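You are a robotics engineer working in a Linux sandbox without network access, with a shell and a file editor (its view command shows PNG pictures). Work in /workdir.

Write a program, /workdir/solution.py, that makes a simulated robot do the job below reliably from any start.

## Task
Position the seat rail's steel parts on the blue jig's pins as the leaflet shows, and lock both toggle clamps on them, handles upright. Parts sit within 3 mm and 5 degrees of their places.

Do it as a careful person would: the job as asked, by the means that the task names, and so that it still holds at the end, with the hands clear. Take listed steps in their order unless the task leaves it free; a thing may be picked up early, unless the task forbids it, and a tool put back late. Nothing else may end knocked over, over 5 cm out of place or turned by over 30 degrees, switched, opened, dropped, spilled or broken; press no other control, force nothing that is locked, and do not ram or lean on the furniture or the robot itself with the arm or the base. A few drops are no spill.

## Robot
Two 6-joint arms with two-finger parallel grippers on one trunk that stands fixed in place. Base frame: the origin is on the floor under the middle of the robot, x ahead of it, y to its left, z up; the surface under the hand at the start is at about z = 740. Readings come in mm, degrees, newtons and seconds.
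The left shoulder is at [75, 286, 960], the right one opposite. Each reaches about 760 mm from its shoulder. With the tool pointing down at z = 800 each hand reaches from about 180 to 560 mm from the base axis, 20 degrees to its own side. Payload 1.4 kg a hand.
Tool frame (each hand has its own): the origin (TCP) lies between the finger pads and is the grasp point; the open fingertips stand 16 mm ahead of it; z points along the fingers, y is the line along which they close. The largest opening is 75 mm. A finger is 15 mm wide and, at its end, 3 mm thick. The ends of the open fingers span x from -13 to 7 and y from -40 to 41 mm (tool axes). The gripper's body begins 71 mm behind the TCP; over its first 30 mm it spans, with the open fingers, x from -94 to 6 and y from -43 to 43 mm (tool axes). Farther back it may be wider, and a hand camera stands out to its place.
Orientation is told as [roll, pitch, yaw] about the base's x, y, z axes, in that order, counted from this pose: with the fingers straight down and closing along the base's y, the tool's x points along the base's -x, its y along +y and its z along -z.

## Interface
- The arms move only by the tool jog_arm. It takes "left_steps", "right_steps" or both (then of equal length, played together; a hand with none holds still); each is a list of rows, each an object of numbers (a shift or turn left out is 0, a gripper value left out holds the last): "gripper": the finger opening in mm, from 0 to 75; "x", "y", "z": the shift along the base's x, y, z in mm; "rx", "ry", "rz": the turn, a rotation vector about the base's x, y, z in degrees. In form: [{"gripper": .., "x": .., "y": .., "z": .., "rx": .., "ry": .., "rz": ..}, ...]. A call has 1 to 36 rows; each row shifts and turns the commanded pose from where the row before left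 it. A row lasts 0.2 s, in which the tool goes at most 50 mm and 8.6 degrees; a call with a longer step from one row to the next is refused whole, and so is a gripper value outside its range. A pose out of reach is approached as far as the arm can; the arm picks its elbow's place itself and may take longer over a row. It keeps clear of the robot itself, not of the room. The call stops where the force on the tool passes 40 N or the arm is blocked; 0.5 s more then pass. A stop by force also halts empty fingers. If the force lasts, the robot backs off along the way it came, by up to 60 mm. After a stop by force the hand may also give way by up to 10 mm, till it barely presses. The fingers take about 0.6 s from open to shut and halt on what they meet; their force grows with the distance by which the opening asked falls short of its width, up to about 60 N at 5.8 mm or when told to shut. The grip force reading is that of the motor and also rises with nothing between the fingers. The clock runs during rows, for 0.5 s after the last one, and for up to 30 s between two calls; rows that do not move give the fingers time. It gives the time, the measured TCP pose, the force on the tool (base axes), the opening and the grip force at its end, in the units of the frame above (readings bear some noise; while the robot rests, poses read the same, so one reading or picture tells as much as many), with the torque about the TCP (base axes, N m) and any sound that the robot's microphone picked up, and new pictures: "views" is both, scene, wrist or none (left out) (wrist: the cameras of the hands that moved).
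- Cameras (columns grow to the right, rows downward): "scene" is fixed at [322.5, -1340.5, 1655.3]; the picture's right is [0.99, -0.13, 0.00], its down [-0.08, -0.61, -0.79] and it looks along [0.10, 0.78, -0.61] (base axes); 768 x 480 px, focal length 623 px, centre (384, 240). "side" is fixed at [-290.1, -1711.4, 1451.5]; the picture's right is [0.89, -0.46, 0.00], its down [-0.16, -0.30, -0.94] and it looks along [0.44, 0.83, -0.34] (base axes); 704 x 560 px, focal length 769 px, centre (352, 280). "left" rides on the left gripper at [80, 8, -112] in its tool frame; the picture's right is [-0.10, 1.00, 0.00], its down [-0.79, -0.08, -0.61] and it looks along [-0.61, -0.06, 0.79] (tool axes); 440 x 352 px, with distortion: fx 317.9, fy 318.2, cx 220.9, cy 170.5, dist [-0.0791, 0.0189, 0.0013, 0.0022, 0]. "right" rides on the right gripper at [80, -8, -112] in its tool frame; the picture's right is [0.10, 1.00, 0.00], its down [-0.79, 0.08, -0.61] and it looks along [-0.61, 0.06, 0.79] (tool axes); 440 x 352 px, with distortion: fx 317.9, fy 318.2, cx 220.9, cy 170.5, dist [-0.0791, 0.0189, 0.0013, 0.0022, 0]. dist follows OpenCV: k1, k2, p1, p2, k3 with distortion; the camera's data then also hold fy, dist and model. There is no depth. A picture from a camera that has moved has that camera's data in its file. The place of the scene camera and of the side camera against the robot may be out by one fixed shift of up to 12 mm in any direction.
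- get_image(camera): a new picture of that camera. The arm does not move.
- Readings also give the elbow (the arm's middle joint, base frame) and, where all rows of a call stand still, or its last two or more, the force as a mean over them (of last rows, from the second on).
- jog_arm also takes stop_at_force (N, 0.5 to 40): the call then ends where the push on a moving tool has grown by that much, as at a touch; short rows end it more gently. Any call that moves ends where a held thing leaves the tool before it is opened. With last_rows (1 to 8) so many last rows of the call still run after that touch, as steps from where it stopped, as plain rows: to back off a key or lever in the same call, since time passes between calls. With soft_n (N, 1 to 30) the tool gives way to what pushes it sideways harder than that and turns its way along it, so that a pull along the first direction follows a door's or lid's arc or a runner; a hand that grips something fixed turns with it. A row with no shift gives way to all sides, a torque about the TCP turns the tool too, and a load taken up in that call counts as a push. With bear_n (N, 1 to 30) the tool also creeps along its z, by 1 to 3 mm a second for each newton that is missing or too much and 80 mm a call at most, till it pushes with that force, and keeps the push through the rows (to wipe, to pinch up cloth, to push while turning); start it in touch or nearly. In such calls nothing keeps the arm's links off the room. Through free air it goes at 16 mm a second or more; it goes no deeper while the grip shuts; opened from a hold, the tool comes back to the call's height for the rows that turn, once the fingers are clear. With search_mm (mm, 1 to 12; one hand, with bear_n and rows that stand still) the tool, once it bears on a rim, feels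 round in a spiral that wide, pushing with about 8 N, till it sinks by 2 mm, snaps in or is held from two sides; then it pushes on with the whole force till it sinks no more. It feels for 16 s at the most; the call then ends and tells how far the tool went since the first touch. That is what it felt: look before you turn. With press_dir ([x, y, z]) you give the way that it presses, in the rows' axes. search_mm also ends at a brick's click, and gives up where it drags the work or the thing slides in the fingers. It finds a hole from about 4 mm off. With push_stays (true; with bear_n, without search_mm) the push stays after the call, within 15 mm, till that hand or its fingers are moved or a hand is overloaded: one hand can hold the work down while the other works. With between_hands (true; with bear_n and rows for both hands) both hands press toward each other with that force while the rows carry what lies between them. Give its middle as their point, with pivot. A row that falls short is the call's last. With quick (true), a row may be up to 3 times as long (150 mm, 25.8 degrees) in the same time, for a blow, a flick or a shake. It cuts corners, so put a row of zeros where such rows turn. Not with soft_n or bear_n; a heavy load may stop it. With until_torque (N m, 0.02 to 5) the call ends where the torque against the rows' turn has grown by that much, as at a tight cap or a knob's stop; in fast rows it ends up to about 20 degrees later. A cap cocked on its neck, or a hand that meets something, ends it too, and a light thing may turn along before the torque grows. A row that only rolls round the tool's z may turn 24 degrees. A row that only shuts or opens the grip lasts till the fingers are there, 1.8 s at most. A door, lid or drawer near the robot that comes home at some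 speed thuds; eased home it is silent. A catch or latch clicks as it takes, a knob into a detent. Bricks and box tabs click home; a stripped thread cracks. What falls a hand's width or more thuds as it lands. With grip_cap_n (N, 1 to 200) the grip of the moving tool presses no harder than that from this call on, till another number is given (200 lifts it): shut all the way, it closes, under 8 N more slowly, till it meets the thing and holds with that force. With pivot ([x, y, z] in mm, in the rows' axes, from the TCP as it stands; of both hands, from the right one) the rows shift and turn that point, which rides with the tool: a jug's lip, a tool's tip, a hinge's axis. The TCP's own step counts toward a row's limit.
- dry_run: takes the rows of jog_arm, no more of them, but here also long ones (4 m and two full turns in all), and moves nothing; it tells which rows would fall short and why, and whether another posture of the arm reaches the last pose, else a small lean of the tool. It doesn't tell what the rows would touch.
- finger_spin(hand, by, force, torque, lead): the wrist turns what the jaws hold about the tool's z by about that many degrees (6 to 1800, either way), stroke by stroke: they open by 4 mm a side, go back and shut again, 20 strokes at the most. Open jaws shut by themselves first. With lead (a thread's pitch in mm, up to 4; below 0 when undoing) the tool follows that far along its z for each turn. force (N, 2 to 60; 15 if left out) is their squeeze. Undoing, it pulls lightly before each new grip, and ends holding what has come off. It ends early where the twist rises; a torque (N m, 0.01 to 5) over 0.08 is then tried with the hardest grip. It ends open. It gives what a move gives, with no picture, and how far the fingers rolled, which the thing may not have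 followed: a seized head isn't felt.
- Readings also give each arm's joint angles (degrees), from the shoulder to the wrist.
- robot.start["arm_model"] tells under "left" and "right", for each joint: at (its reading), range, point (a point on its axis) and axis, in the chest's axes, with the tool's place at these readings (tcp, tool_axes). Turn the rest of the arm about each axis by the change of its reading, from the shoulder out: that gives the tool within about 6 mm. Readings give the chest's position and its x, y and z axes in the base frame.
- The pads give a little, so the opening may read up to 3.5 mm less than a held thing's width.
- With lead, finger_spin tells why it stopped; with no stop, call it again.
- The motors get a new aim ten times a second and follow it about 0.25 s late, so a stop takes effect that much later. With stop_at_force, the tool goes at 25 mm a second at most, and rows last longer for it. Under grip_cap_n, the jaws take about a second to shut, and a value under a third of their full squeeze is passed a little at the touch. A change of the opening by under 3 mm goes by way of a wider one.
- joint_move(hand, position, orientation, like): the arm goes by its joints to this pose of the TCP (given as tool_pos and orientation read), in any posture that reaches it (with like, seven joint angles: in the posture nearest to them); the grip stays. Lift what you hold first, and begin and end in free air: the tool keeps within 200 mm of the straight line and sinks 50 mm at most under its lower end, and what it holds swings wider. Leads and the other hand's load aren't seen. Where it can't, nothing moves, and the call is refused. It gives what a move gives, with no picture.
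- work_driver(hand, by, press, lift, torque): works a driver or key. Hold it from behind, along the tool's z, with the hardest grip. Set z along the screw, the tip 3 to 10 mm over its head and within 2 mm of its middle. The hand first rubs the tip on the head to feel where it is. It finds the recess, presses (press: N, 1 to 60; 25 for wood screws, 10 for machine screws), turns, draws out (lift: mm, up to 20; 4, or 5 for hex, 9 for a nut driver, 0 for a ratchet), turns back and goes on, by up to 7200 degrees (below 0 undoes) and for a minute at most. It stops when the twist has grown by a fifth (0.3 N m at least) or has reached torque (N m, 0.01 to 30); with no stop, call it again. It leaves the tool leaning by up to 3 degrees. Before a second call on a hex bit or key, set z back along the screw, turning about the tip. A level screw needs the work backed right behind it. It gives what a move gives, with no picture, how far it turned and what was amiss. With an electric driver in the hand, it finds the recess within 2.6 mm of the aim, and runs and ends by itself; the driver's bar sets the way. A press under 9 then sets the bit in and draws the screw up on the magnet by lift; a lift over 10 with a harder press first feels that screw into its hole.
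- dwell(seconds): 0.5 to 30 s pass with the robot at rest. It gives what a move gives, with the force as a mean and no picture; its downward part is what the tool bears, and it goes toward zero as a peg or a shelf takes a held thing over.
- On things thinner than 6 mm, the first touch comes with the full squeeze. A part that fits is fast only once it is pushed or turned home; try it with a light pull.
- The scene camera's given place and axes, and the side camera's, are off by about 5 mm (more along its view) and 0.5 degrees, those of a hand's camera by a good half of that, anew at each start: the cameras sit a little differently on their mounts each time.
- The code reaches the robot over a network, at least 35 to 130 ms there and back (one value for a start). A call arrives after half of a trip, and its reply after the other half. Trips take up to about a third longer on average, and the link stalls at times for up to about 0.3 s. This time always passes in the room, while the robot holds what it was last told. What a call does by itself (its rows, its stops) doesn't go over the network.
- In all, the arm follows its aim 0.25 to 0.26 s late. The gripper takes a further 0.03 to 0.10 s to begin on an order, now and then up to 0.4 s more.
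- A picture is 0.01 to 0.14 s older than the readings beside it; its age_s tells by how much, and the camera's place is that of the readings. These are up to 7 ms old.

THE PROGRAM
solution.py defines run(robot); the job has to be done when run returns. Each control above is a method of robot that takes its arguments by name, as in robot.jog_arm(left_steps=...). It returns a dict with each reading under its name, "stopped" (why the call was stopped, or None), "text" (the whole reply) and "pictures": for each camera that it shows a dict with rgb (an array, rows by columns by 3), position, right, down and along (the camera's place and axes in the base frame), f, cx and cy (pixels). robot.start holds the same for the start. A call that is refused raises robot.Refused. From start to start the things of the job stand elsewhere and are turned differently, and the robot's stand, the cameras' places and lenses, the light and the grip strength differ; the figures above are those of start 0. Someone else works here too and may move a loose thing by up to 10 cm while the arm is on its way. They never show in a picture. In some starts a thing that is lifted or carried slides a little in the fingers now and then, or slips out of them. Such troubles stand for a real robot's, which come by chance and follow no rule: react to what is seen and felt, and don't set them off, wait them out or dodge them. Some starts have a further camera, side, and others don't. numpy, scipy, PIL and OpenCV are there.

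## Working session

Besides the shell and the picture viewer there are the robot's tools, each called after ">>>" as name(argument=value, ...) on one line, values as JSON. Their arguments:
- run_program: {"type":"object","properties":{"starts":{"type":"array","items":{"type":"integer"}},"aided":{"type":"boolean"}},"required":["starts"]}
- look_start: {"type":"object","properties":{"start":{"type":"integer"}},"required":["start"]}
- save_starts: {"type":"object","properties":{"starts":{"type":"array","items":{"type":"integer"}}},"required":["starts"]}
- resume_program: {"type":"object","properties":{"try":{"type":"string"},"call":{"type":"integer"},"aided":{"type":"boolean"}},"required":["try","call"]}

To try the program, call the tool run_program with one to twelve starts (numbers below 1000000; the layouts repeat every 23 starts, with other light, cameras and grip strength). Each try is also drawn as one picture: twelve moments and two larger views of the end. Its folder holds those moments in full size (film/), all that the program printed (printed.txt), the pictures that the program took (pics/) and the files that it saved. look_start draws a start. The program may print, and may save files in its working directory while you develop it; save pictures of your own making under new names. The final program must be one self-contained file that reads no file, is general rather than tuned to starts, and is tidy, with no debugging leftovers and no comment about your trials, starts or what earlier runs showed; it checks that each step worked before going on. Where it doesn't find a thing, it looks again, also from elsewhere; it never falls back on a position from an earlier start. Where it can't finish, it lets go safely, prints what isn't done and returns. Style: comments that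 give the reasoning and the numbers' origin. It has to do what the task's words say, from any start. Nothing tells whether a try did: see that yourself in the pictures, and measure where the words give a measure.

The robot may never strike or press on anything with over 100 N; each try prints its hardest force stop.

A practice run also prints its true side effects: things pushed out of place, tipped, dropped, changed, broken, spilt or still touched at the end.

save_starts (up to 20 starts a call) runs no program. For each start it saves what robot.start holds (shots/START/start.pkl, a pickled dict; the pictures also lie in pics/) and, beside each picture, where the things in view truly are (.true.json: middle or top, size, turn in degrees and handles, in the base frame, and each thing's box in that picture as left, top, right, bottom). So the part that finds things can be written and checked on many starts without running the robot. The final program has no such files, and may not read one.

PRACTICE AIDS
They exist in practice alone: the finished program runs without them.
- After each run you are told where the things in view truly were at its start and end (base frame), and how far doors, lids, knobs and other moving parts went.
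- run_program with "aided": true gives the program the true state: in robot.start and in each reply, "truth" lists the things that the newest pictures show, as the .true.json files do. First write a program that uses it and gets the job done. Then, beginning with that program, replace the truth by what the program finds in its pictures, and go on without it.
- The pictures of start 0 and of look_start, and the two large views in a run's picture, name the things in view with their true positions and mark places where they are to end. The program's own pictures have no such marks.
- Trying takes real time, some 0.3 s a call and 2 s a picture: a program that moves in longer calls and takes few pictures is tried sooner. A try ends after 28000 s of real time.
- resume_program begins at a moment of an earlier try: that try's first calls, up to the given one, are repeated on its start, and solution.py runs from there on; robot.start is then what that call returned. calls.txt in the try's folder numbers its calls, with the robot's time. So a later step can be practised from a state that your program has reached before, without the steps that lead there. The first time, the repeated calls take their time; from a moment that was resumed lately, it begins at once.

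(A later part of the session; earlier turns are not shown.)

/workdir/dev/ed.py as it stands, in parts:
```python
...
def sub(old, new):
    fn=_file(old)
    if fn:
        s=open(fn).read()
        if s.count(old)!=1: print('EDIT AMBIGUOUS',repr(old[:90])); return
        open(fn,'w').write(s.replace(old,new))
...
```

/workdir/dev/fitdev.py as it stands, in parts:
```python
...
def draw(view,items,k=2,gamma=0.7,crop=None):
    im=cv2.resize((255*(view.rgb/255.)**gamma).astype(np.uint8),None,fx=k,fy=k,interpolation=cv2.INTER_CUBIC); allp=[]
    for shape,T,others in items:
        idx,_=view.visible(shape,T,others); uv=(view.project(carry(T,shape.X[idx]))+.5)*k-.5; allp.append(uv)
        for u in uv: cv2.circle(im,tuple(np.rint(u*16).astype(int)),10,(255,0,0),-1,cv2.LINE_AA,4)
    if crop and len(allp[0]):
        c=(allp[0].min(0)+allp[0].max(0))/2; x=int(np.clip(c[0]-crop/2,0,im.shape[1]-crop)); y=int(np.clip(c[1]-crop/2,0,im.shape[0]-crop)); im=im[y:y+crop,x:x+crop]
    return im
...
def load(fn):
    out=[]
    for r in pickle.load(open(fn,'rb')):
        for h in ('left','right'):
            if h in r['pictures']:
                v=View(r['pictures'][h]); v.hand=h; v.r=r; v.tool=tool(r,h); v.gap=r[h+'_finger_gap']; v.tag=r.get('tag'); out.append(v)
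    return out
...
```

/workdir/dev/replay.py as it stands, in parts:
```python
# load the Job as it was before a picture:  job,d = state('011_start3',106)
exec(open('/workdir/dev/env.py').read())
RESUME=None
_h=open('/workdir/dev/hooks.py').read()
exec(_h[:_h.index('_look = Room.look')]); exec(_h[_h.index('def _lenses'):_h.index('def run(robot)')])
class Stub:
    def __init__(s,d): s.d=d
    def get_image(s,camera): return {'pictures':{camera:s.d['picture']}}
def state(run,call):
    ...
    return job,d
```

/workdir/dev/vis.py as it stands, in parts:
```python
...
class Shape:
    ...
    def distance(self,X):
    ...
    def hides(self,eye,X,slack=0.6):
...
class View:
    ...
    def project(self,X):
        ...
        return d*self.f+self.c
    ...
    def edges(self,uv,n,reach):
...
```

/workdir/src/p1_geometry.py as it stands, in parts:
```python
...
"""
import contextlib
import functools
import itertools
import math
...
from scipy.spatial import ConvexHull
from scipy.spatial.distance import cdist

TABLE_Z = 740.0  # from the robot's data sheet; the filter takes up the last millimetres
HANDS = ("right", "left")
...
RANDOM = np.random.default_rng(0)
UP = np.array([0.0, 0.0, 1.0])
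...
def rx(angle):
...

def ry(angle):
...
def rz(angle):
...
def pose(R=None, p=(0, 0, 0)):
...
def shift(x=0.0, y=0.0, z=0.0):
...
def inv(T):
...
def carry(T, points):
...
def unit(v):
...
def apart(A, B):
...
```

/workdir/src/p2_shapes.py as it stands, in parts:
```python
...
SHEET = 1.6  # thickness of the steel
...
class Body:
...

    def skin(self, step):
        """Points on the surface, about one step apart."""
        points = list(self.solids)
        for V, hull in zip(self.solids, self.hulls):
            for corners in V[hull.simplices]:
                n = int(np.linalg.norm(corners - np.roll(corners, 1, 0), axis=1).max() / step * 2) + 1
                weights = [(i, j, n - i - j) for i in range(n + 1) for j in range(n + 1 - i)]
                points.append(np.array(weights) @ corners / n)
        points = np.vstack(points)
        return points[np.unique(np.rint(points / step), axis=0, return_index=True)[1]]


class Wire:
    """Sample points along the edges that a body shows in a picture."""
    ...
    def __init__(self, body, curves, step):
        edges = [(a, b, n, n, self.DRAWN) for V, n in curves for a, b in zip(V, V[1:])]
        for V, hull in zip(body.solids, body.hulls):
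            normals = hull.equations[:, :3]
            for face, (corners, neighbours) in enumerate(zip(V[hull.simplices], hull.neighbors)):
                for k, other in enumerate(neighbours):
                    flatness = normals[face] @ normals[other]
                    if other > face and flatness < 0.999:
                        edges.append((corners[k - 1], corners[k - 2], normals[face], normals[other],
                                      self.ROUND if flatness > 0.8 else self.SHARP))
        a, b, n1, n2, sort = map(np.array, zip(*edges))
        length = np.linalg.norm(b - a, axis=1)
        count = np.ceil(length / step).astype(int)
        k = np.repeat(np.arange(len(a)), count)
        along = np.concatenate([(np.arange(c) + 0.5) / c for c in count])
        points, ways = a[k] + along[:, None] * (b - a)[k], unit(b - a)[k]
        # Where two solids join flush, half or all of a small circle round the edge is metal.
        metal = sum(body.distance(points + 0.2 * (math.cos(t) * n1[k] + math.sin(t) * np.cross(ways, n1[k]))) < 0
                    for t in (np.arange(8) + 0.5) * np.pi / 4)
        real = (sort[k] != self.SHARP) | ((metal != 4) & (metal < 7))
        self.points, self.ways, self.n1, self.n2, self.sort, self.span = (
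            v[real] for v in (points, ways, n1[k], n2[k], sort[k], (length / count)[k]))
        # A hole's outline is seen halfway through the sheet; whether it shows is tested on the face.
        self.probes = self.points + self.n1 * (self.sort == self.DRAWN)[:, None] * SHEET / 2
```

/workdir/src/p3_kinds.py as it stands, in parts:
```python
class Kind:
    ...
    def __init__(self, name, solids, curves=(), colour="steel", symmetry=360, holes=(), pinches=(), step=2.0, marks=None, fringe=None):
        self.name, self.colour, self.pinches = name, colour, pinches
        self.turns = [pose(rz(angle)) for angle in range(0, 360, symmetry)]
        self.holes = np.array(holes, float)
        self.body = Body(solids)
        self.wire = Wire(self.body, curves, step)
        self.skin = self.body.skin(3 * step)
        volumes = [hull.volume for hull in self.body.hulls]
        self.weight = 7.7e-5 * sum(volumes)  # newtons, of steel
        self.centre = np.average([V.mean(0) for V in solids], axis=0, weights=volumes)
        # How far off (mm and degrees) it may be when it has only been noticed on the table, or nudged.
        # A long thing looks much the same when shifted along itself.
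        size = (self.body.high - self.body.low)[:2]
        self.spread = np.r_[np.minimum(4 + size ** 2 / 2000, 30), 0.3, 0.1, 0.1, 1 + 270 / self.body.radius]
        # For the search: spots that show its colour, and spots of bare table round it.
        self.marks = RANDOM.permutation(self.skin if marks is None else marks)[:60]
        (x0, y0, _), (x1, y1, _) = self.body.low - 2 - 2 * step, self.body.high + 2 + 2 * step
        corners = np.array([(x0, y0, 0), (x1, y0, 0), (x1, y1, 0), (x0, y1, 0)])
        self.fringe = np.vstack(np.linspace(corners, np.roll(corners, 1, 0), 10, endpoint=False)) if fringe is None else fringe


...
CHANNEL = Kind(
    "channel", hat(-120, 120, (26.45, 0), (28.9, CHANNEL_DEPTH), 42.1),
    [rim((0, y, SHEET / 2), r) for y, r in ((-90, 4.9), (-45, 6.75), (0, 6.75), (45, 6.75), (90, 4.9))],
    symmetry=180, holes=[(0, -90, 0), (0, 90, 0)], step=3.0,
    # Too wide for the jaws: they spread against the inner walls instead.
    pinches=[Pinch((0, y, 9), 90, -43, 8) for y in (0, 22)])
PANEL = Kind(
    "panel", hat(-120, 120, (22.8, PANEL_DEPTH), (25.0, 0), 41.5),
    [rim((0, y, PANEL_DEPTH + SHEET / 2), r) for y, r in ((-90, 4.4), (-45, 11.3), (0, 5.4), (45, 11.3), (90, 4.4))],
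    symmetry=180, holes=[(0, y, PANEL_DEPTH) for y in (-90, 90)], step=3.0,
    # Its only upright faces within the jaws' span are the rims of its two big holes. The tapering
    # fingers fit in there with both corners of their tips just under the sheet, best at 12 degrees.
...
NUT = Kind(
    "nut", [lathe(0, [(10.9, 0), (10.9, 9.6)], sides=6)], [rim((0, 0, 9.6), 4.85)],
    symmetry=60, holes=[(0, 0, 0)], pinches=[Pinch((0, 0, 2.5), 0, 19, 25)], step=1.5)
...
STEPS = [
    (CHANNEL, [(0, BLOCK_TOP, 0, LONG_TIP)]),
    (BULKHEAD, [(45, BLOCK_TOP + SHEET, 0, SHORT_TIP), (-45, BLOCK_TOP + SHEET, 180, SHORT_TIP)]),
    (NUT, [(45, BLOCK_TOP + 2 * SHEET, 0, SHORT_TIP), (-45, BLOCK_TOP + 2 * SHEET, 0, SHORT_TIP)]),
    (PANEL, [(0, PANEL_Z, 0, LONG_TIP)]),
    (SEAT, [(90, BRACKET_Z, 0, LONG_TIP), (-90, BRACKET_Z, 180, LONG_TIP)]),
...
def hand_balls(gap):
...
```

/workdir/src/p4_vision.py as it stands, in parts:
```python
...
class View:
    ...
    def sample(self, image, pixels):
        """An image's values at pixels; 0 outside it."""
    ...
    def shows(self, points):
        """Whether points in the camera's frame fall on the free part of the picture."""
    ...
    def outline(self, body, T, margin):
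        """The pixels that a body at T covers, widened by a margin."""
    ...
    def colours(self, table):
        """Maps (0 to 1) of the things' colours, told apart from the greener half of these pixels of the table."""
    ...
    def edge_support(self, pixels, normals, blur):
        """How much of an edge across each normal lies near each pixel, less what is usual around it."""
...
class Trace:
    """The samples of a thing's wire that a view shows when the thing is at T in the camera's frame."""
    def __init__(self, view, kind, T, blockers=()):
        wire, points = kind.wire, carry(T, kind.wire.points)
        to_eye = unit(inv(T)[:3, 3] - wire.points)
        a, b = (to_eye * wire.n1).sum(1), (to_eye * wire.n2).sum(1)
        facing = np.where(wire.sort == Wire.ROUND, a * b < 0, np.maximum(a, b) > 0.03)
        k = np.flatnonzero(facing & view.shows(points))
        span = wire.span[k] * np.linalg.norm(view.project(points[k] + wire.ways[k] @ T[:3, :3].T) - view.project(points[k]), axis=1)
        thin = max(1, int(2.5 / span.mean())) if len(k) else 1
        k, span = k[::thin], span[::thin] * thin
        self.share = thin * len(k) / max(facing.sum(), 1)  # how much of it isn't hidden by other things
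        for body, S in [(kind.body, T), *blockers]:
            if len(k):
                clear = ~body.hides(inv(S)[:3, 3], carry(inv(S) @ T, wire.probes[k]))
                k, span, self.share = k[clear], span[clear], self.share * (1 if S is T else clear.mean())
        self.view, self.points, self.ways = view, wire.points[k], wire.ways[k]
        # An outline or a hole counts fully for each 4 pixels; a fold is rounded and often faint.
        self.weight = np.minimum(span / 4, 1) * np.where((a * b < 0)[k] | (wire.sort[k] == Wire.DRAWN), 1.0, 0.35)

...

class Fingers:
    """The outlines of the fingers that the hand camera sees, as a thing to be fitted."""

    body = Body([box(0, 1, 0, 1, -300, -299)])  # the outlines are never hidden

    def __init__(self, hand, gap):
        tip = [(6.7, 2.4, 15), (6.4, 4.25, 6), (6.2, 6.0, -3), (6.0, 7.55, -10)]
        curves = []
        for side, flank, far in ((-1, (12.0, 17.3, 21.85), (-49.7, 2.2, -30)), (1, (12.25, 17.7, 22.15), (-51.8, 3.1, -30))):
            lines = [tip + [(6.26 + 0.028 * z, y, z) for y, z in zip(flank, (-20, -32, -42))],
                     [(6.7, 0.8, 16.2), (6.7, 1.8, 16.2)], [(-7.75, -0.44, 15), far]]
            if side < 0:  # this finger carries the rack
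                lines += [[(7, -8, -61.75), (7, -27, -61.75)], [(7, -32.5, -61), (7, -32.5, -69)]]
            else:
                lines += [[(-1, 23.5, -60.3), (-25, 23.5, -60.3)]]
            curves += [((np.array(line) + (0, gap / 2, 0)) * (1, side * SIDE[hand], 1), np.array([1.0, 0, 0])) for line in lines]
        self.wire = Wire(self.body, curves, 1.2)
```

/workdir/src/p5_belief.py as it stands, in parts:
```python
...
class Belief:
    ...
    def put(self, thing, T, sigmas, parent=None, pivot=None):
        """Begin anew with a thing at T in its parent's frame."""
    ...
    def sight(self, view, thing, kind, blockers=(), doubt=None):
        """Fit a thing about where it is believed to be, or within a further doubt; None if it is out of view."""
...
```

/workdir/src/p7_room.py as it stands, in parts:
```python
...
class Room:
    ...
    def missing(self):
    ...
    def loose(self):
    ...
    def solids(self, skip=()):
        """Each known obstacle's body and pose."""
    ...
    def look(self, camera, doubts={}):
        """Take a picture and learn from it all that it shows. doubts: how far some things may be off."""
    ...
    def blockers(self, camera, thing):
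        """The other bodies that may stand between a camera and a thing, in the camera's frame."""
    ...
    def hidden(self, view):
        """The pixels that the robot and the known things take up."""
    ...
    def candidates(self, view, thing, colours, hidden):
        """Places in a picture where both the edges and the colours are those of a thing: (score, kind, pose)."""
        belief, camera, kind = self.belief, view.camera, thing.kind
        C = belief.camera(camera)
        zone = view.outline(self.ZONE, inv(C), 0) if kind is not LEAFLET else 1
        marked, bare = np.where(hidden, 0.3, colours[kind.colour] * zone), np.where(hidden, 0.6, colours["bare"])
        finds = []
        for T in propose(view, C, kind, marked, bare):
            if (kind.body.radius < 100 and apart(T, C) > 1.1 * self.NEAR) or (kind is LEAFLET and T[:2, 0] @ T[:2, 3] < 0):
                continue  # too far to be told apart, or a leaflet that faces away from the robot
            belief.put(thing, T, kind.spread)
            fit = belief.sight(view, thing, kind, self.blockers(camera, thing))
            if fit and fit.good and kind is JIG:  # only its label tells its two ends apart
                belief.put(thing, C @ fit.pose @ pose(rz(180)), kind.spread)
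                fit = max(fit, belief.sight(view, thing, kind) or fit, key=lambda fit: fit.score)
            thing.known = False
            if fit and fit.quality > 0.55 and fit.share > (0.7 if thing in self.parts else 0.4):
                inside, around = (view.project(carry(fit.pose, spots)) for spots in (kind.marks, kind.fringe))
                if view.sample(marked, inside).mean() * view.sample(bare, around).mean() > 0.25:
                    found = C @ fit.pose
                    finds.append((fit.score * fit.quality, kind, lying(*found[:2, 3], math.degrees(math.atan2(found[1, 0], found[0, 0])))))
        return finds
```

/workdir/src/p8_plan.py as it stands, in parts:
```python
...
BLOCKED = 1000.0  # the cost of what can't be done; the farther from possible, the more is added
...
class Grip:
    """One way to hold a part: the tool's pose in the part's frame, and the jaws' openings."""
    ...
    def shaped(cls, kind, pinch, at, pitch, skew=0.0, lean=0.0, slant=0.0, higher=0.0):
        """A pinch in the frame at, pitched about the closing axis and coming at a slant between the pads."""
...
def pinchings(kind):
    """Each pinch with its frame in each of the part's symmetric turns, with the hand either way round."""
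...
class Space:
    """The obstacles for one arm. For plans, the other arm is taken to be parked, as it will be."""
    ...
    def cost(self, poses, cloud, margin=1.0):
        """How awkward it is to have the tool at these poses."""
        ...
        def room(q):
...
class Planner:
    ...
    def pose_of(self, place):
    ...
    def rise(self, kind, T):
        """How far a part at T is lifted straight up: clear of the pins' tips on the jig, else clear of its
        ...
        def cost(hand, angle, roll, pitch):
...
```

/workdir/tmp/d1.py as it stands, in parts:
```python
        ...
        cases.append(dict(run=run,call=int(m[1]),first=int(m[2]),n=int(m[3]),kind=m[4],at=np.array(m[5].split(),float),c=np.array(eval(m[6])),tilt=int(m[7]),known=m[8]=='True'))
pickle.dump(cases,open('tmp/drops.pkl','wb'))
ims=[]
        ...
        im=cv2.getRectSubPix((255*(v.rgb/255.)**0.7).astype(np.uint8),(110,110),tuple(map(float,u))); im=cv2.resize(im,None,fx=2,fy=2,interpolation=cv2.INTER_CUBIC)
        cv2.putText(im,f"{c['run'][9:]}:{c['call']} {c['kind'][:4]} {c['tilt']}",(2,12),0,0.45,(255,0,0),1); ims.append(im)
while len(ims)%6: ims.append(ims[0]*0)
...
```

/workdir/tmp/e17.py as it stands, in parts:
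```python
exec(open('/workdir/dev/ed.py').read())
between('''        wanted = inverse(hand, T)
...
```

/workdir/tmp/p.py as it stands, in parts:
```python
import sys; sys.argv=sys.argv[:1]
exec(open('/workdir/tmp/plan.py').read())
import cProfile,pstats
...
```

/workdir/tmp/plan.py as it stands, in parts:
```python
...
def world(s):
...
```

View /workdir/tmp/ov.png

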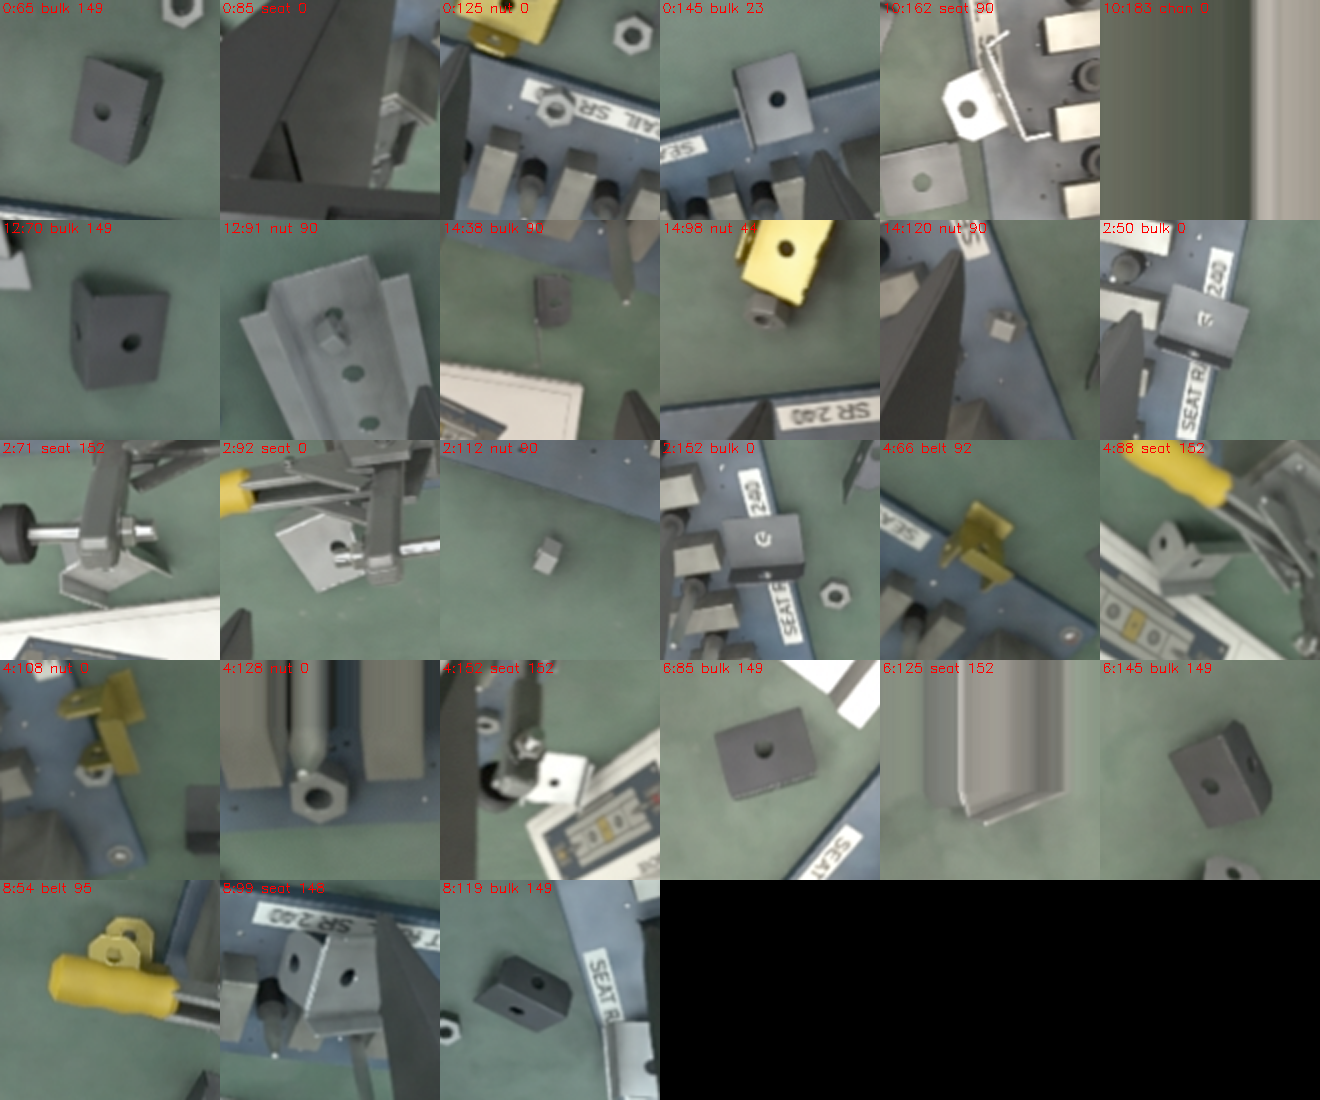

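```bash
cd /workdir; cat > tmp/l20.py <<'EOF'
import sys; A=sys.argv[1:]; sys.argv=sys.argv[:1]
exec(open('/workdir/tmp/plan.py').read())
j=world(20); room=j.room; pl=j.planner; rng=np.random.default_rng(1)
def search(kind,Ts,taking,maxlean,label,skip):
    for hand in HANDS:
        sp=Space(room,hand,skip=skip); res=[]
        for (pinch,at),T in itertools.product(pinchings(kind),Ts):
            def ev(g):
                g=g.clip(-1,1); pitch=(g[0]*55+15) if not pinch.in_holes else 9+g[0]*9; y=g[1]*(110 if kind.body.radius>100 and not pinch.in_holes else 0); lean=g[2]*maxlean
                grip=Grip.shaped(kind,pinch,shift(y=y)@at,pitch,higher=2+2*g[3])
                P=shift(y=y)@at; T2=T@(pose(rz(g[4]*30)) if kind is NUT else np.eye(4))@P@pose(rx(lean)@ry(g[1]*maxlean*pinch.in_holes))@inv(P)
                frames=[shift(z=h)@T2@grip.pose for h in np.linspace(0,pl.rise(kind,T),4)]
                c=sp.cost(frames,hand_balls(grip.free))
                return c+(abs(lean)/5 if c<BLOCKED else 0),g,(pitch,y,lean,g[4]*30,g[1]*maxlean)
            b=min((ev(rng.uniform(-1,1,5)) for _ in range(150)),key=lambda e:e[0])
            for s in (.3,.15,.07):
                for _ in range(50): b=min(b,ev(b[1]+rng.normal(0,s,5)),key=lambda e:e[0])
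            res.append((b[0],pinch.width,np.round(b[2]),np.round(at[:2,3]),round(math.degrees(math.atan2(at[1,0],at[0,0])))))
        res.sort(key=lambda r:r[0]); print(label,kind.name,hand,'lean<=',maxlean,[(round(r[0],1),*r[1:]) for r in res[:2]],flush=True)
for kind,spots in STEPS:
    parts=[p for p in room.parts if p.kind is kind]
    for p,place in zip(parts,room.places[kind]):
        if kind in (CHANNEL,NUT,PANEL):
            for ml in (0,20): search(kind,[pl.pose_of(place)],False,ml,'put',room.loose())
        if room.place(p)[0,3]>700:
            for ml in (0,): search(kind,[room.place(p)],True,ml,'take',[p])
        j.belief.put(p,place.pose,[1]*6,parent=room.jig); room.loaded[p]=place
EOF
OMP_NUM_THREADS=1 timeout 500 python3 tmp/l20.py | sed 's/array//g; s/np.float64//g; s/  */ /g'
```

```text
put channel right lean<= 0 [((1082.8), -43, ([ 70., -110., 0., -14., -0.]), ([ -0., -22.]), -90), ((1083.1), -43, ([ 70., -110., -0., 12., -0.]), ([0., 0.]), -90)]
put channel left lean<= 0 [((1000.1), -43, ([ 41., -22., -0., -22., -0.]), ([ -0., -22.]), -90), ((1000.3), -43, ([ 41., -44., -0., -2., -0.]), ([0., 0.]), -90)]
put channel right lean<= 20 [((1000.4), -43, ([ 47., -41., 20., 29., -7.]), ([0., 0.]), -90), ((1000.7), -43, ([ 48., -21., 20., 22., -4.]), ([ -0., -22.]), -90)]
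put channel left lean<= 20 [((4.7), -43, ([ 6., 106., 11., 17., 19.]), ([0., 0.]), -90), ((6.0), -43, ([ 19., 65., -13., 6., 12.]), ([ 0., 22.]), -90)]
put nut right lean<= 0 [((5.2), 19, ([35., -0., -0., 0., -0.]), ([0., 0.]), 0), ((6.1), 19, ([ 43., 0., 0., -30., 0.]), ([0., 0.]), 60)]
put nut left lean<= 0 [((6.1), 19, ([22., 0., -0., -7., 0.]), ([0., 0.]), -60), ((8.4), 19, ([23., -0., 0., 9., -0.]), ([0., 0.]), -120)]
put nut right lean<= 20 [((5.3), 19, ([37., -0., 1., 1., -0.]), ([0., 0.]), 0), ((9.5), 19, ([ 50., 0., 10., -30., 20.]), ([0., 0.]), 60)]
put nut left lean<= 20 [((6.2), 19, ([23., -0., 3., -8., -9.]), ([0., 0.]), -60), ((8.8), 19, ([27., 0., -5., 13., 17.]), ([0., 0.]), -120)]
put nut right lean<= 0 [((5.4), 19, ([40., -0., -0., -7., -0.]), ([0., 0.]), 0), ((5.9), 19, ([43., -0., 0., 30., -0.]), ([0., 0.]), -60)]
put nut left lean<= 0 [((1000.2), 19, ([42., -0., 0., 21., -0.]), ([0., 0.]), -120), ((1000.5), 19, ([41., -0., 0., 1., -0.]), ([0., 0.]), -60)]
put nut right lean<= 20 [((5.2), 19, ([ 40., 0., -4., -11., 0.]), ([0., 0.]), 0), ((6.9), 19, ([39., 0., 0., 30., 0.]), ([0., 0.]), -60)]
put nut left lean<= 20 [((7.3), 19, ([ 48., 0., -7., -25., 3.]), ([0., 0.]), 0), ((7.9), 19, ([41., -0., 14., 10., -7.]), ([0., 0.]), -120)]
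put panel right lean<= 0 [((1083.2), 48, ([ 70., -110., -0., -10., -0.]), ([0., 0.]), -90), ((1086.3), 71, ([18., 0., 0., -6., 0.]), ([0., 0.]), 0)]
put panel left lean<= 0 [((8.2), 48, ([ 41., -48., -0., 18., -0.]), ([0., 0.]), -90), ((1087.0), 71, ([ 0., 0., -0., -3., 0.]), ([0., 0.]), 180)]
put panel right lean<= 20 [((1.1), 71, ([ 18., -0., 0., -6., -20.]), ([0., 0.]), 0), ((1.1), 71, ([ 18., -0., -0., 11., -20.]), ([0., 0.]), 0)]
put panel left lean<= 20 [((4.5), 71, ([ 18., -0., -16., -13., -20.]), ([0., 0.]), 0), ((4.6), 71, ([ 18., -0., -16., 15., -20.]), ([0., 0.]), 0)]
take panel right lean<= 0 [((0.8), 48, ([ 52., 110., -0., -8., 0.]), ([0., 0.]), -90), ((1070.7), 48, ([-27., 110., 0., -9., 0.]), ([0., 0.]), 90)]
take panel left lean<= 0 [((1087.9), 48, ([ 70., 110., 0., -17., 0.]), ([0., 0.]), -90), ((1124.2), 48, ([-13., 110., 0., 7., 0.]), ([0., 0.]), 90)]
take seat bracket right lean<= 0 [((1084.4), 51, ([ 70., 0., 0., -16., 0.]), ([0., 2.]), -90), ((1085.1), 1.6, ([70., -0., 0., 29., -0.]), ([ 0., -21.]), 0)]
take seat bracket left lean<= 0 [((1105.7), 51, ([70., 0., 0., -5., 0.]), ([0., 2.]), -90), ((1111.6), 33.4, ([ 70., 0., -0., -17., 0.]), ([ 0., -21.]), -90)]
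```

```bash
cd /workdir; cp -r src tmp/src_bak7; cat dev/ed.py; cat > tmp/e18.py <<'EOF'
exec(open('/workdir/dev/ed.py').read())
sub('''from scipy.spatial.distance import cdist
''','''from scipy.spatial.distance import cdist
from scipy.spatial.transform import Rotation
''')
sub('''    def skin(self, step):
''','''    def rests(self, centre):
        """The turns in which it can lie still, with its centre of mass over a face of its hull."""
        planes = ConvexHull(np.vstack(self.solids)).equations
        normals, offsets = np.hsplit(planes[np.unique(planes.round(2), axis=0, return_index=True)[1]], [3])
        feet = centre - (normals @ centre[:, None] + offsets) * normals
        return np.array([ry(math.degrees(math.atan2(math.hypot(x, y), -z))) @ rz(-math.degrees(math.atan2(y, x)))
                         for x, y, z in normals[(normals @ feet.T + offsets).max(0) < 0.01]])

    def skin(self, step):
''')
sub('''        self.probes = self.points + self.n1 * (self.sort == self.DRAWN)[:, None] * SHEET / 2
''','''        self.probes = self.points + self.n1 * (self.sort == self.DRAWN)[:, None] * SHEET / 2

    def facing(self, eye):
        """Which samples are turned toward an eye, and which of them are outlines or holes rather than folds."""
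        a, b = ((unit(eye - self.points) * normals).sum(1) for normals in (self.n1, self.n2))
        facing = np.where(self.sort == self.ROUND, a * b < 0, np.maximum(a, b) > 0.03)
        return facing, facing & ((a * b < 0) | (self.sort == self.DRAWN))
''')
sub('''        to_eye = unit(inv(T)[:3, 3] - wire.points)
        a, b = (to_eye * wire.n1).sum(1), (to_eye * wire.n2).sum(1)
        facing = np.where(wire.sort == Wire.ROUND, a * b < 0, np.maximum(a, b) > 0.03)
''','''        facing, bold = wire.facing(inv(T)[:3, 3])
''')
sub('''np.where((a * b < 0)[k] | (wire.sort[k] == Wire.DRAWN), 1.0, 0.35)''','''np.where(bold[k], 1.0, 0.35)''')
sub('''class Fingers:
''','''@functools.lru_cache(maxsize=None)
def sketch(kind, way):
    """Some 40 short strokes, from its centre, along the boldest edges that a kind shows in one direction."""
    wire, eye = kind.wire, kind.centre + 400 * unit(np.array(way))
    k = np.flatnonzero(wire.facing(eye)[1] & ~kind.body.hides(eye, wire.probes) & (np.abs(wire.ways @ unit(eye)) < 0.9))
    k = k[::len(k) // 40 + 1]
    return np.array([wire.points[k], wire.points[k] + wire.ways[k]]) - kind.centre


def rummage(view, C, kind, spots):
    """Poses in which a fallen part meets the most edges, lying any way up or leaning, about one of these spots."""
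    def merits(turns, spots, blur):
        turns, spots, merit = C[:3, :3].T @ turns, carry(inv(C), spots), np.zeros(len(spots))
        ways, groups = np.unique(np.floor(3 * np.einsum("nij,ni->nj", turns, unit(-spots))) + 0.5, axis=0, return_inverse=True)
        for group, way in enumerate(ways):
            k = groups.ravel() == group
            starts, ends = view.project(sketch(kind, tuple(way))[:, None] @ turns[k].transpose(0, 2, 1) + spots[k, None])
            merit[k] = view.edge_support(starts, (ends - starts)[..., ::-1] * (-1, 1), blur).mean(1)
        return merit

    turns = Rotation.from_rotvec(RANDOM.uniform(0, 2 * np.pi, (len(spots), 1)) * UP).as_matrix() @ RANDOM.choice(kind.rests, len(spots))
    reach = kind.body.radius
    for blur, kept, stride in ((3.0, 1000, 3.0), (2.0, 400, 2.0), (2.0, 150, 1.3), (1.0, 50, 0.8), (1.0, 12, 0)):
        # Of poses that are much alike, only the best one is kept; then each is varied by the stride (mm) at its ends.
        order = np.argsort(-merits(turns, spots, blur))
        cells = np.rint(np.c_[spots[:, :2] / reach, 1.2 * turns[:, :, 1], 1.2 * turns[:, :, 2]])
        best = order[np.sort(np.unique(cells[order], axis=0, return_index=True)[1])[:kept]].repeat(10000 // kept if stride else 1)
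        noise = RANDOM.normal(0, stride, (2, len(best), 3)) * (best == np.roll(best, 1))[:, None]
        turns, spots = turns[best] @ Rotation.from_rotvec(noise[0] / kind.arms).as_matrix(), spots[best] + noise[1]
    return [pose(turn, spot) @ shift(*-kind.centre) for turn, spot in zip(turns, spots)]


class Fingers:
''')
sub('''        # How far off (mm and degrees) it may be when it has only been noticed''','''        self.rests = self.body.rests(self.centre)
        self.arms = np.sqrt(self.body.radius ** 2 - (self.body.high - self.body.middle) ** 2)  # how far it reaches from each axis
        # How far off (mm and degrees) it may be when it has only been noticed''')
EOF
python3 tmp/e18.py
cat > tmp/d2.py <<'EOF'
exec(open('/workdir/dev/replay.py').read())
for k,_ in STEPS: print(k.name,[round(math.degrees(math.acos(np.clip(R[2,2],-1,1)))) for R in k.rests],k.arms)
EOF
python3 tmp/d2.py
```

```text
import glob as _g
def _file(text):
    fs=[f for f in sorted(_g.glob('/workdir/src/p*.py')) if text in open(f).read()]
    if len(fs)!=1: print('EDIT FAILED',len(fs),repr(text[:90])); return None
    return fs[0]
def sub(old, new):
    fn=_file(old)
    if fn:
        s=open(fn).read()
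        if s.count(old)!=1: print('EDIT AMBIGUOUS',repr(old[:90])); return
        open(fn,'w').write(s.replace(old,new))
def between(a, b, new):
    fn=_file(a)
    if fn:
        s=open(fn).read(); i=s.index(a); j=s.find(b,i) if b else len(s)
        if j<0 or s.count(a)!=1: print('EDIT END FAILED',repr(a[:60]),repr(b)); return
        open(fn,'w').write(s[:i]+new+s[j:])
channel [90, 0, 180, 90] [120.7  44.  127.2]
bulkhead [90, 149, 0, 90, 90] [21.3 26.8 30.3]
nut [90, 90, 90, 0, 180, 90, 90, 90] [10.6 11.9 14.4]
panel [90, 0, 180, 90] [120.2  42.2 127. ]
seat bracket [109, 90, 81, 0, 152, 109] [32.2 32.6 36.5]
belt bracket [124, 90, 0, 180, 90, 124] [24.  31.1 30.6]
```

```bash
cd /workdir; cat > tmp/e19.py <<'EOF'
exec(open('/workdir/dev/ed.py').read())
sub('import contextlib\n','import contextlib\nimport copy\n')
sub('''        # For the search: spots that show its colour''','''        self.fallen_spread = np.maximum(self.spread, (4, 4, 4, 6, 6, 6) * np.r_[1, 1, 1, (40 / self.arms).clip(0, 1)])
        # For the search: spots that show its colour''')
open('/workdir/src/p7_room.py','a').write('''@@''')
sub('''        return finds


@@''','''        return finds

    def fallen(self, view, thing, colours):
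        """The like for a part that may have fallen: any way up, and on other things too, so mostly by its edges."""
        belief, camera, kind = self.belief, view.camera, thing.kind
        C, view = belief.camera(camera), self.unexplained(view)
        odd = cv2.blur((1 - colours["bare"]) * (1 - 0.8 * colours["blue"]) * (view.mask == 0), (9, 9)).clip(1e-6)
        spots = RANDOM.choice(self.CELLS, 200000, p=self.unseen / self.unseen.sum()) + RANDOM.uniform((-10, -10, 5), (10, 10, 30), (200000, 3))
        chance = view.sample(odd, view.project(carry(inv(C), spots))).astype(float) + 1e-9
        finds = []
        for T in rummage(view, C, kind, RANDOM.choice(spots, 40000, p=chance / chance.sum())):
            belief.put(thing, self.touching(kind, T, C), kind.fallen_spread)
            fit = belief.sight(view, thing, kind, self.blockers(camera, thing))
            thing.known = False
            if fit and fit.quality > 0.45 and fit.share > 0.5:
                finds.append((fit.score * fit.quality, kind, self.touching(kind, C @ fit.pose, C), fit))
        return finds

    def unexplained(self, view):
        """A view without the edges of the known things."""
        rest, C = copy.copy(view), inv(self.belief.camera(view.camera))
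        rest.edge_maps, rest.mask = {}, view.mask.copy()
        for body, T in self.solids(skip=[self.jig] + self.parts):
            rest.mask |= view.outline(body, C @ T, 2)
        for thing in [thing for thing in [self.jig] + self.parts if thing.known]:
            T = C @ self.place(thing)
            pixels, normals, _ = Trace(view, thing.kind, T, self.blockers(view.camera, thing)).at(T)
            strokes = pixels[:, None] + normals[:, None, ::-1] * [(3, -3), (-3, 3)]
            cv2.polylines(rest.mask, list(np.rint(strokes).astype(np.int32)), False, 1, 2)
        return rest

    def touching(self, kind, T, C):
        """One view tells little of a part's distance; but it lies as far off as it can without entering anything."""
        points, ray = carry(T, kind.skin[::3]), unit(carry(T, kind.centre) - C[:3, 3])
        steps = (TABLE_Z - points[:, 2].min()) / min(ray[2], -0.1) + np.arange(-120, 1, 2.0)
        cloud = np.vstack(points + steps[:, None, None] * ray)
        inside = np.min([body.distance(carry(inv(S), cloud)) for body, S in self.solids(skip=self.clamps)], axis=0) < -1
        return shift(*ray * steps[inside.reshape(len(steps), -1).mean(1) > 0.03].min(initial=steps[-1])) @ T


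''')
EOF
python3 tmp/e19.py
cat > tmp/d2.py <<'EOF'
exec(open('/workdir/dev/replay.py').read())
cases=pickle.load(open('tmp/drops.pkl','rb')); ims=[]; N=int(sys.argv[1]); good=len(sys.argv)>2
final={(c['run'],c['first']):c for c in cases if c['n']==2}
for c in cases:
    f=final.get((c['run'],c['first']),c)
    if c['n']==N and ((not f['known'] or 10<c['tilt']<170)!=good) and c['c'][2]>700:
        job,d=state(c['run'],c['call']); room=job.room; out=[]
        def search(view):
            cells=carry(inv(room.belief.camera(view.camera)),room.CELLS); colours=view.colours(view.project(cells[view.shows(cells)]))
            for th in room.missing():
                if th.kind.name==c['kind']:
                    t=time.time(); out.extend(sorted(room.fallen(view,th,colours),key=lambda f:-f[0])); 
                    flat=room.candidates(view,th,colours,room.hidden(view)); c['flat']=[(round(f[0],1),round(np.linalg.norm(carry(f[2],f[1].body.middle)-c['c']))) for f in sorted(flat,key=lambda f:-f[0])[:1]]; c['t']=time.time()-t; break
        room.search=search; v=room.look(d['camera']); C=inv(job.belief.camera(d['camera']))
        print(f"{c['run'][9:]}:{c['call']} {c['kind'][:4]} {c['tilt']} t{c.get('t',0):.1f} flat{c.get('flat')}",*[f"| {s:.1f} q{fit.quality:.2f} sh{fit.share:.1f} d{np.linalg.norm(carry(T,k.body.middle)-c['c']):.0f} z{(carry(T,k.body.middle)-c['c'])[2]:.0f} t{math.degrees(math.acos(T[2,2])):.0f}" for s,k,T,fit in [o for i,o in enumerate(out) if not any(apart(o[2],p[2])<8 for p in out[:i])][:3]],flush=True)
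        u=v.project(carry(C,c['c'])); im=draw(v,[(k,C@T) for s,k,T,fit in out[:1]])
        im=cv2.getRectSubPix(im,(220,220),tuple(map(float,2*u)))
        cv2.putText(im,f"{c['run'][9:]}:{c['call']} {c['kind'][:4]} {c['tilt']}",(2,12),0,0.45,(255,0,0),1); ims.append(im)
while len(ims)%6: ims.append(ims[0]*0)
cv2.imwrite(f'tmp/ov{N}.png',np.vstack([np.hstack(ims[i:i+6]) for i in range(0,len(ims),6)])[...,::-1])
EOF
export OMP_NUM_THREADS=1; python3 tmp/d2.py 1 > tmp/d2_1.txt & python3 tmp/d2.py 0; wait; cat tmp/d2_1.txt
```

```text
0:65 bulk 149 t1.7 flat[] | 39.0 q0.84 sh1.0 d4 z1 t151 | 22.1 q0.53 sh1.0 d12 z12 t5 | 19.2 q0.61 sh1.0 d32 z27 t95
0:85 seat 0 t1.3 flat[] | 10.9 q0.50 sh0.8 d350 z-1 t123
0:125 nut 0 t1.1 flat[] | 10.8 q0.82 sh0.7 d4 z1 t17 | 6.0 q0.67 sh0.8 d6 z5 t77
0:145 bulk 23 t1.5 flat[] | 35.6 q0.81 sh0.9 d5 z0 t21 | 27.5 q0.75 sh1.0 d120 z-19 t150 | 18.7 q0.70 sh0.9 d10 z-7 t169
10:162 seat 90 t2.1 flat[] | 20.6 q0.60 sh0.7 d6 z-1 t91
10:183 chan 0 t2.7 flat[]
12:70 bulk 149 t2.9 flat[] | 36.5 q0.76 sh1.0 d4 z1 t151 | 10.7 q0.46 sh1.0 d30 z24 t89
12:91 nut 90 t2.3 flat[] | 7.3 q0.59 sh1.0 d149 z-2 t103
14:38 bulk 90 t2.2 flat[] | 23.2 q0.68 sh1.0 d6 z-1 t90 | 16.8 q0.62 sh1.0 d19 z9 t90 | 6.2 q0.46 sh1.0 d25 z-3 t152
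14:98 nut 44 t1.6 flat[] | 9.3 q0.76 sh0.9 d240 z1 t89
14:120 nut 90 t1.5 flat[] | 9.3 q0.70 sh0.9 d7 z-3 t113 | 9.2 q0.64 sh1.0 d7 z2 t65 | 6.9 q0.53 sh1.0 d233 z-12 t105
2:50 bulk 0 t2.1 flat[] | 15.3 q0.79 sh0.7 d13 z-12 t149 | 9.7 q0.66 sh0.9 d20 z13 t76 | 9.1 q0.51 sh0.9 d15 z12 t90
2:71 seat 152 t2.3 flat[] | 25.6 q0.74 sh0.5 d4 z-0 t151
2:112 nut 90 t1.7 flat[] | 11.4 q0.84 sh1.0 d5 z1 t86 | 11.1 q0.82 sh1.0 d5 z-0 t101
2:152 bulk 0 t2.1 flat[] | 37.0 q0.83 sh1.0 d85 z-6 t87 | 21.5 q0.81 sh0.5 d6 z1 t5 | 14.2 q0.61 sh0.7 d220 z-1 t69
4:66 belt 92 t2.2 flat[] | 13.4 q0.47 sh0.8 d13 z-4 t106 | 8.1 q0.45 sh0.7 d12 z2 t115
4:88 seat 152 t1.6 flat[] | 18.3 q0.62 sh0.6 d8 z0 t152 | 8.2 q0.46 sh0.6 d16 z-1 t151
4:108 nut 0 t1.7 flat[] | 7.2 q0.57 sh1.0 d12 z-8 t100
4:128 nut 0 t1.6 flat[] | 8.6 q0.48 sh0.8 d41 z35 t13 | 8.5 q0.62 sh0.8 d14 z-2 t149 | 4.7 q0.47 sh0.8 d9 z5 t66
4:152 seat 152 t1.9 flat[] | 11.0 q0.49 sh0.7 d334 z4 t157 | 7.7 q0.46 sh0.7 d269 z14 t130
6:85 bulk 149 t1.6 flat[] | 35.4 q0.85 sh1.0 d8 z0 t150 | 11.4 q0.74 sh1.0 d24 z21 t115 | 7.6 q0.53 sh1.0 d37 z28 t91
6:125 seat 152 t1.9 flat[] | 10.1 q0.48 sh0.6 d394 z17 t8
6:145 bulk 149 t1.9 flat[] | 28.2 q0.84 sh1.0 d164 z0 t149
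8:54 belt 95 t2.5 flat[] | 11.3 q0.50 sh0.8 d252 z1 t120
8:99 seat 148 t2.4 flat[]
8:119 bulk 149 t2.4 flat[] | 31.0 q0.83 sh1.0 d17 z0 t150 | 21.0 q0.68 sh1.0 d28 z20 t90 | 20.4 q0.68 sh1.0 d19 z7 t165
0:67 bulk 149 t1.8 flat[] | 33.0 q0.82 sh1.0 d4 z0 t150 | 17.9 q0.51 sh1.0 d37 z29 t84 | 11.7 q0.51 sh1.0 d35 z28 t92
0:87 seat 0 t1.5 flat[]
0:127 nut 0 t1.1 flat[] | 9.3 q0.67 sh1.0 d102 z-7 t79 | 6.6 q0.60 sh1.0 d121 z-9 t111 | 6.5 q0.60 sh1.0 d122 z-7 t94
0:147 bulk 23 t1.5 flat[] | 31.3 q0.78 sh0.8 d4 z-0 t22 | 28.1 q0.73 sh1.0 d120 z-19 t149 | 25.5 q0.74 sh0.8 d33 z5 t93
10:164 seat 90 t2.3 flat[] | 26.5 q0.68 sh0.7 d6 z-2 t90 | 11.0 q0.47 sh0.9 d13 z-7 t103 | 9.9 q0.50 sh0.7 d13 z3 t115
10:185 chan 0 t2.3 flat[]
12:72 bulk 149 t3.1 flat[] | 29.0 q0.78 sh1.0 d3 z0 t149 | 15.8 q0.49 sh1.0 d37 z25 t90 | 9.8 q0.46 sh1.0 d24 z21 t107
12:93 nut 90 t2.4 flat[] | 8.6 q0.60 sh1.0 d182 z-1 t90 | 8.5 q0.65 sh1.0 d173 z-0 t90 | 5.1 q0.53 sh1.0 d173 z-0 t90
14:40 bulk 90 t1.6 flat[] | 18.8 q0.71 sh1.0 d6 z-0 t89 | 8.3 q0.48 sh0.9 d46 z18 t82
14:100 nut 44 t1.4 flat[] | 6.5 q0.61 sh1.0 d209 z-3 t117
14:122 nut 90 t1.4 flat[] | 10.9 q0.70 sh1.0 d265 z-13 t106
2:52 bulk 0 t1.1 flat[] | 12.6 q0.57 sh0.7 d6 z0 t6 | 9.0 q0.54 sh0.8 d13 z9 t91 | 7.3 q0.50 sh0.8 d21 z5 t77
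2:73 seat 152 t2.5 flat[] | 47.4 q0.78 sh1.0 d5 z-0 t151 | 30.8 q0.63 sh1.0 d28 z23 t105
2:114 nut 90 t1.9 flat[] | 16.2 q0.94 sh1.0 d5 z1 t90 | 15.5 q0.94 sh1.0 d5 z1 t88
2:154 bulk 0 t1.9 flat[] | 39.5 q0.82 sh1.0 d85 z-6 t87 | 15.9 q0.66 sh0.8 d7 z-7 t157 | 15.1 q0.64 sh0.8 d13 z6 t88
4:68 belt 92 t2.6 flat[] | 28.3 q0.62 sh0.8 d9 z1 t92 | 15.9 q0.46 sh0.9 d11 z3 t3
4:90 seat 152 t1.7 flat[] | 9.9 q0.56 sh0.6 d21 z20 t89 | 7.8 q0.50 sh0.7 d15 z14 t114
4:110 nut 0 t1.8 flat[] | 10.1 q0.64 sh1.0 d45 z-8 t110 | 4.4 q0.65 sh0.8 d14 z3 t98
4:130 nut 0 t1.4 flat[] | 9.1 q0.67 sh1.0 d103 z-12 t129 | 6.0 q0.68 sh0.8 d76 z61 t130 | 4.9 q0.69 sh0.9 d125 z-12 t128
4:154 seat 152 t1.1 flat[] | 7.6 q0.51 sh1.0 d471 z22 t19
6:87 bulk 149 t1.6 flat[] | 30.0 q0.79 sh1.0 d8 z0 t149 | 16.8 q0.60 sh1.0 d12 z6 t145
6:127 seat 152 t1.8 flat[] | 11.8 q0.59 sh0.7 d437 z15 t9
6:147 bulk 149 t2.9 flat[] | 40.1 q0.86 sh1.0 d165 z1 t150 | 32.1 q0.84 sh1.0 d9 z1 t151 | 8.2 q0.48 sh1.0 d33 z26 t90
8:56 belt 95 t2.4 flat[] | 33.8 q0.73 sh0.9 d17 z-0 t96
8:101 seat 148 t2.1 flat[] | 16.9 q0.48 sh0.7 d31 z-4 t154
8:121 bulk 149 t2.0 flat[] | 26.6 q0.81 sh1.0 d17 z0 t150 | 12.3 q0.59 sh0.8 d314 z25 t90 | 12.0 q0.57 sh0.8 d239 z16 t92
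```

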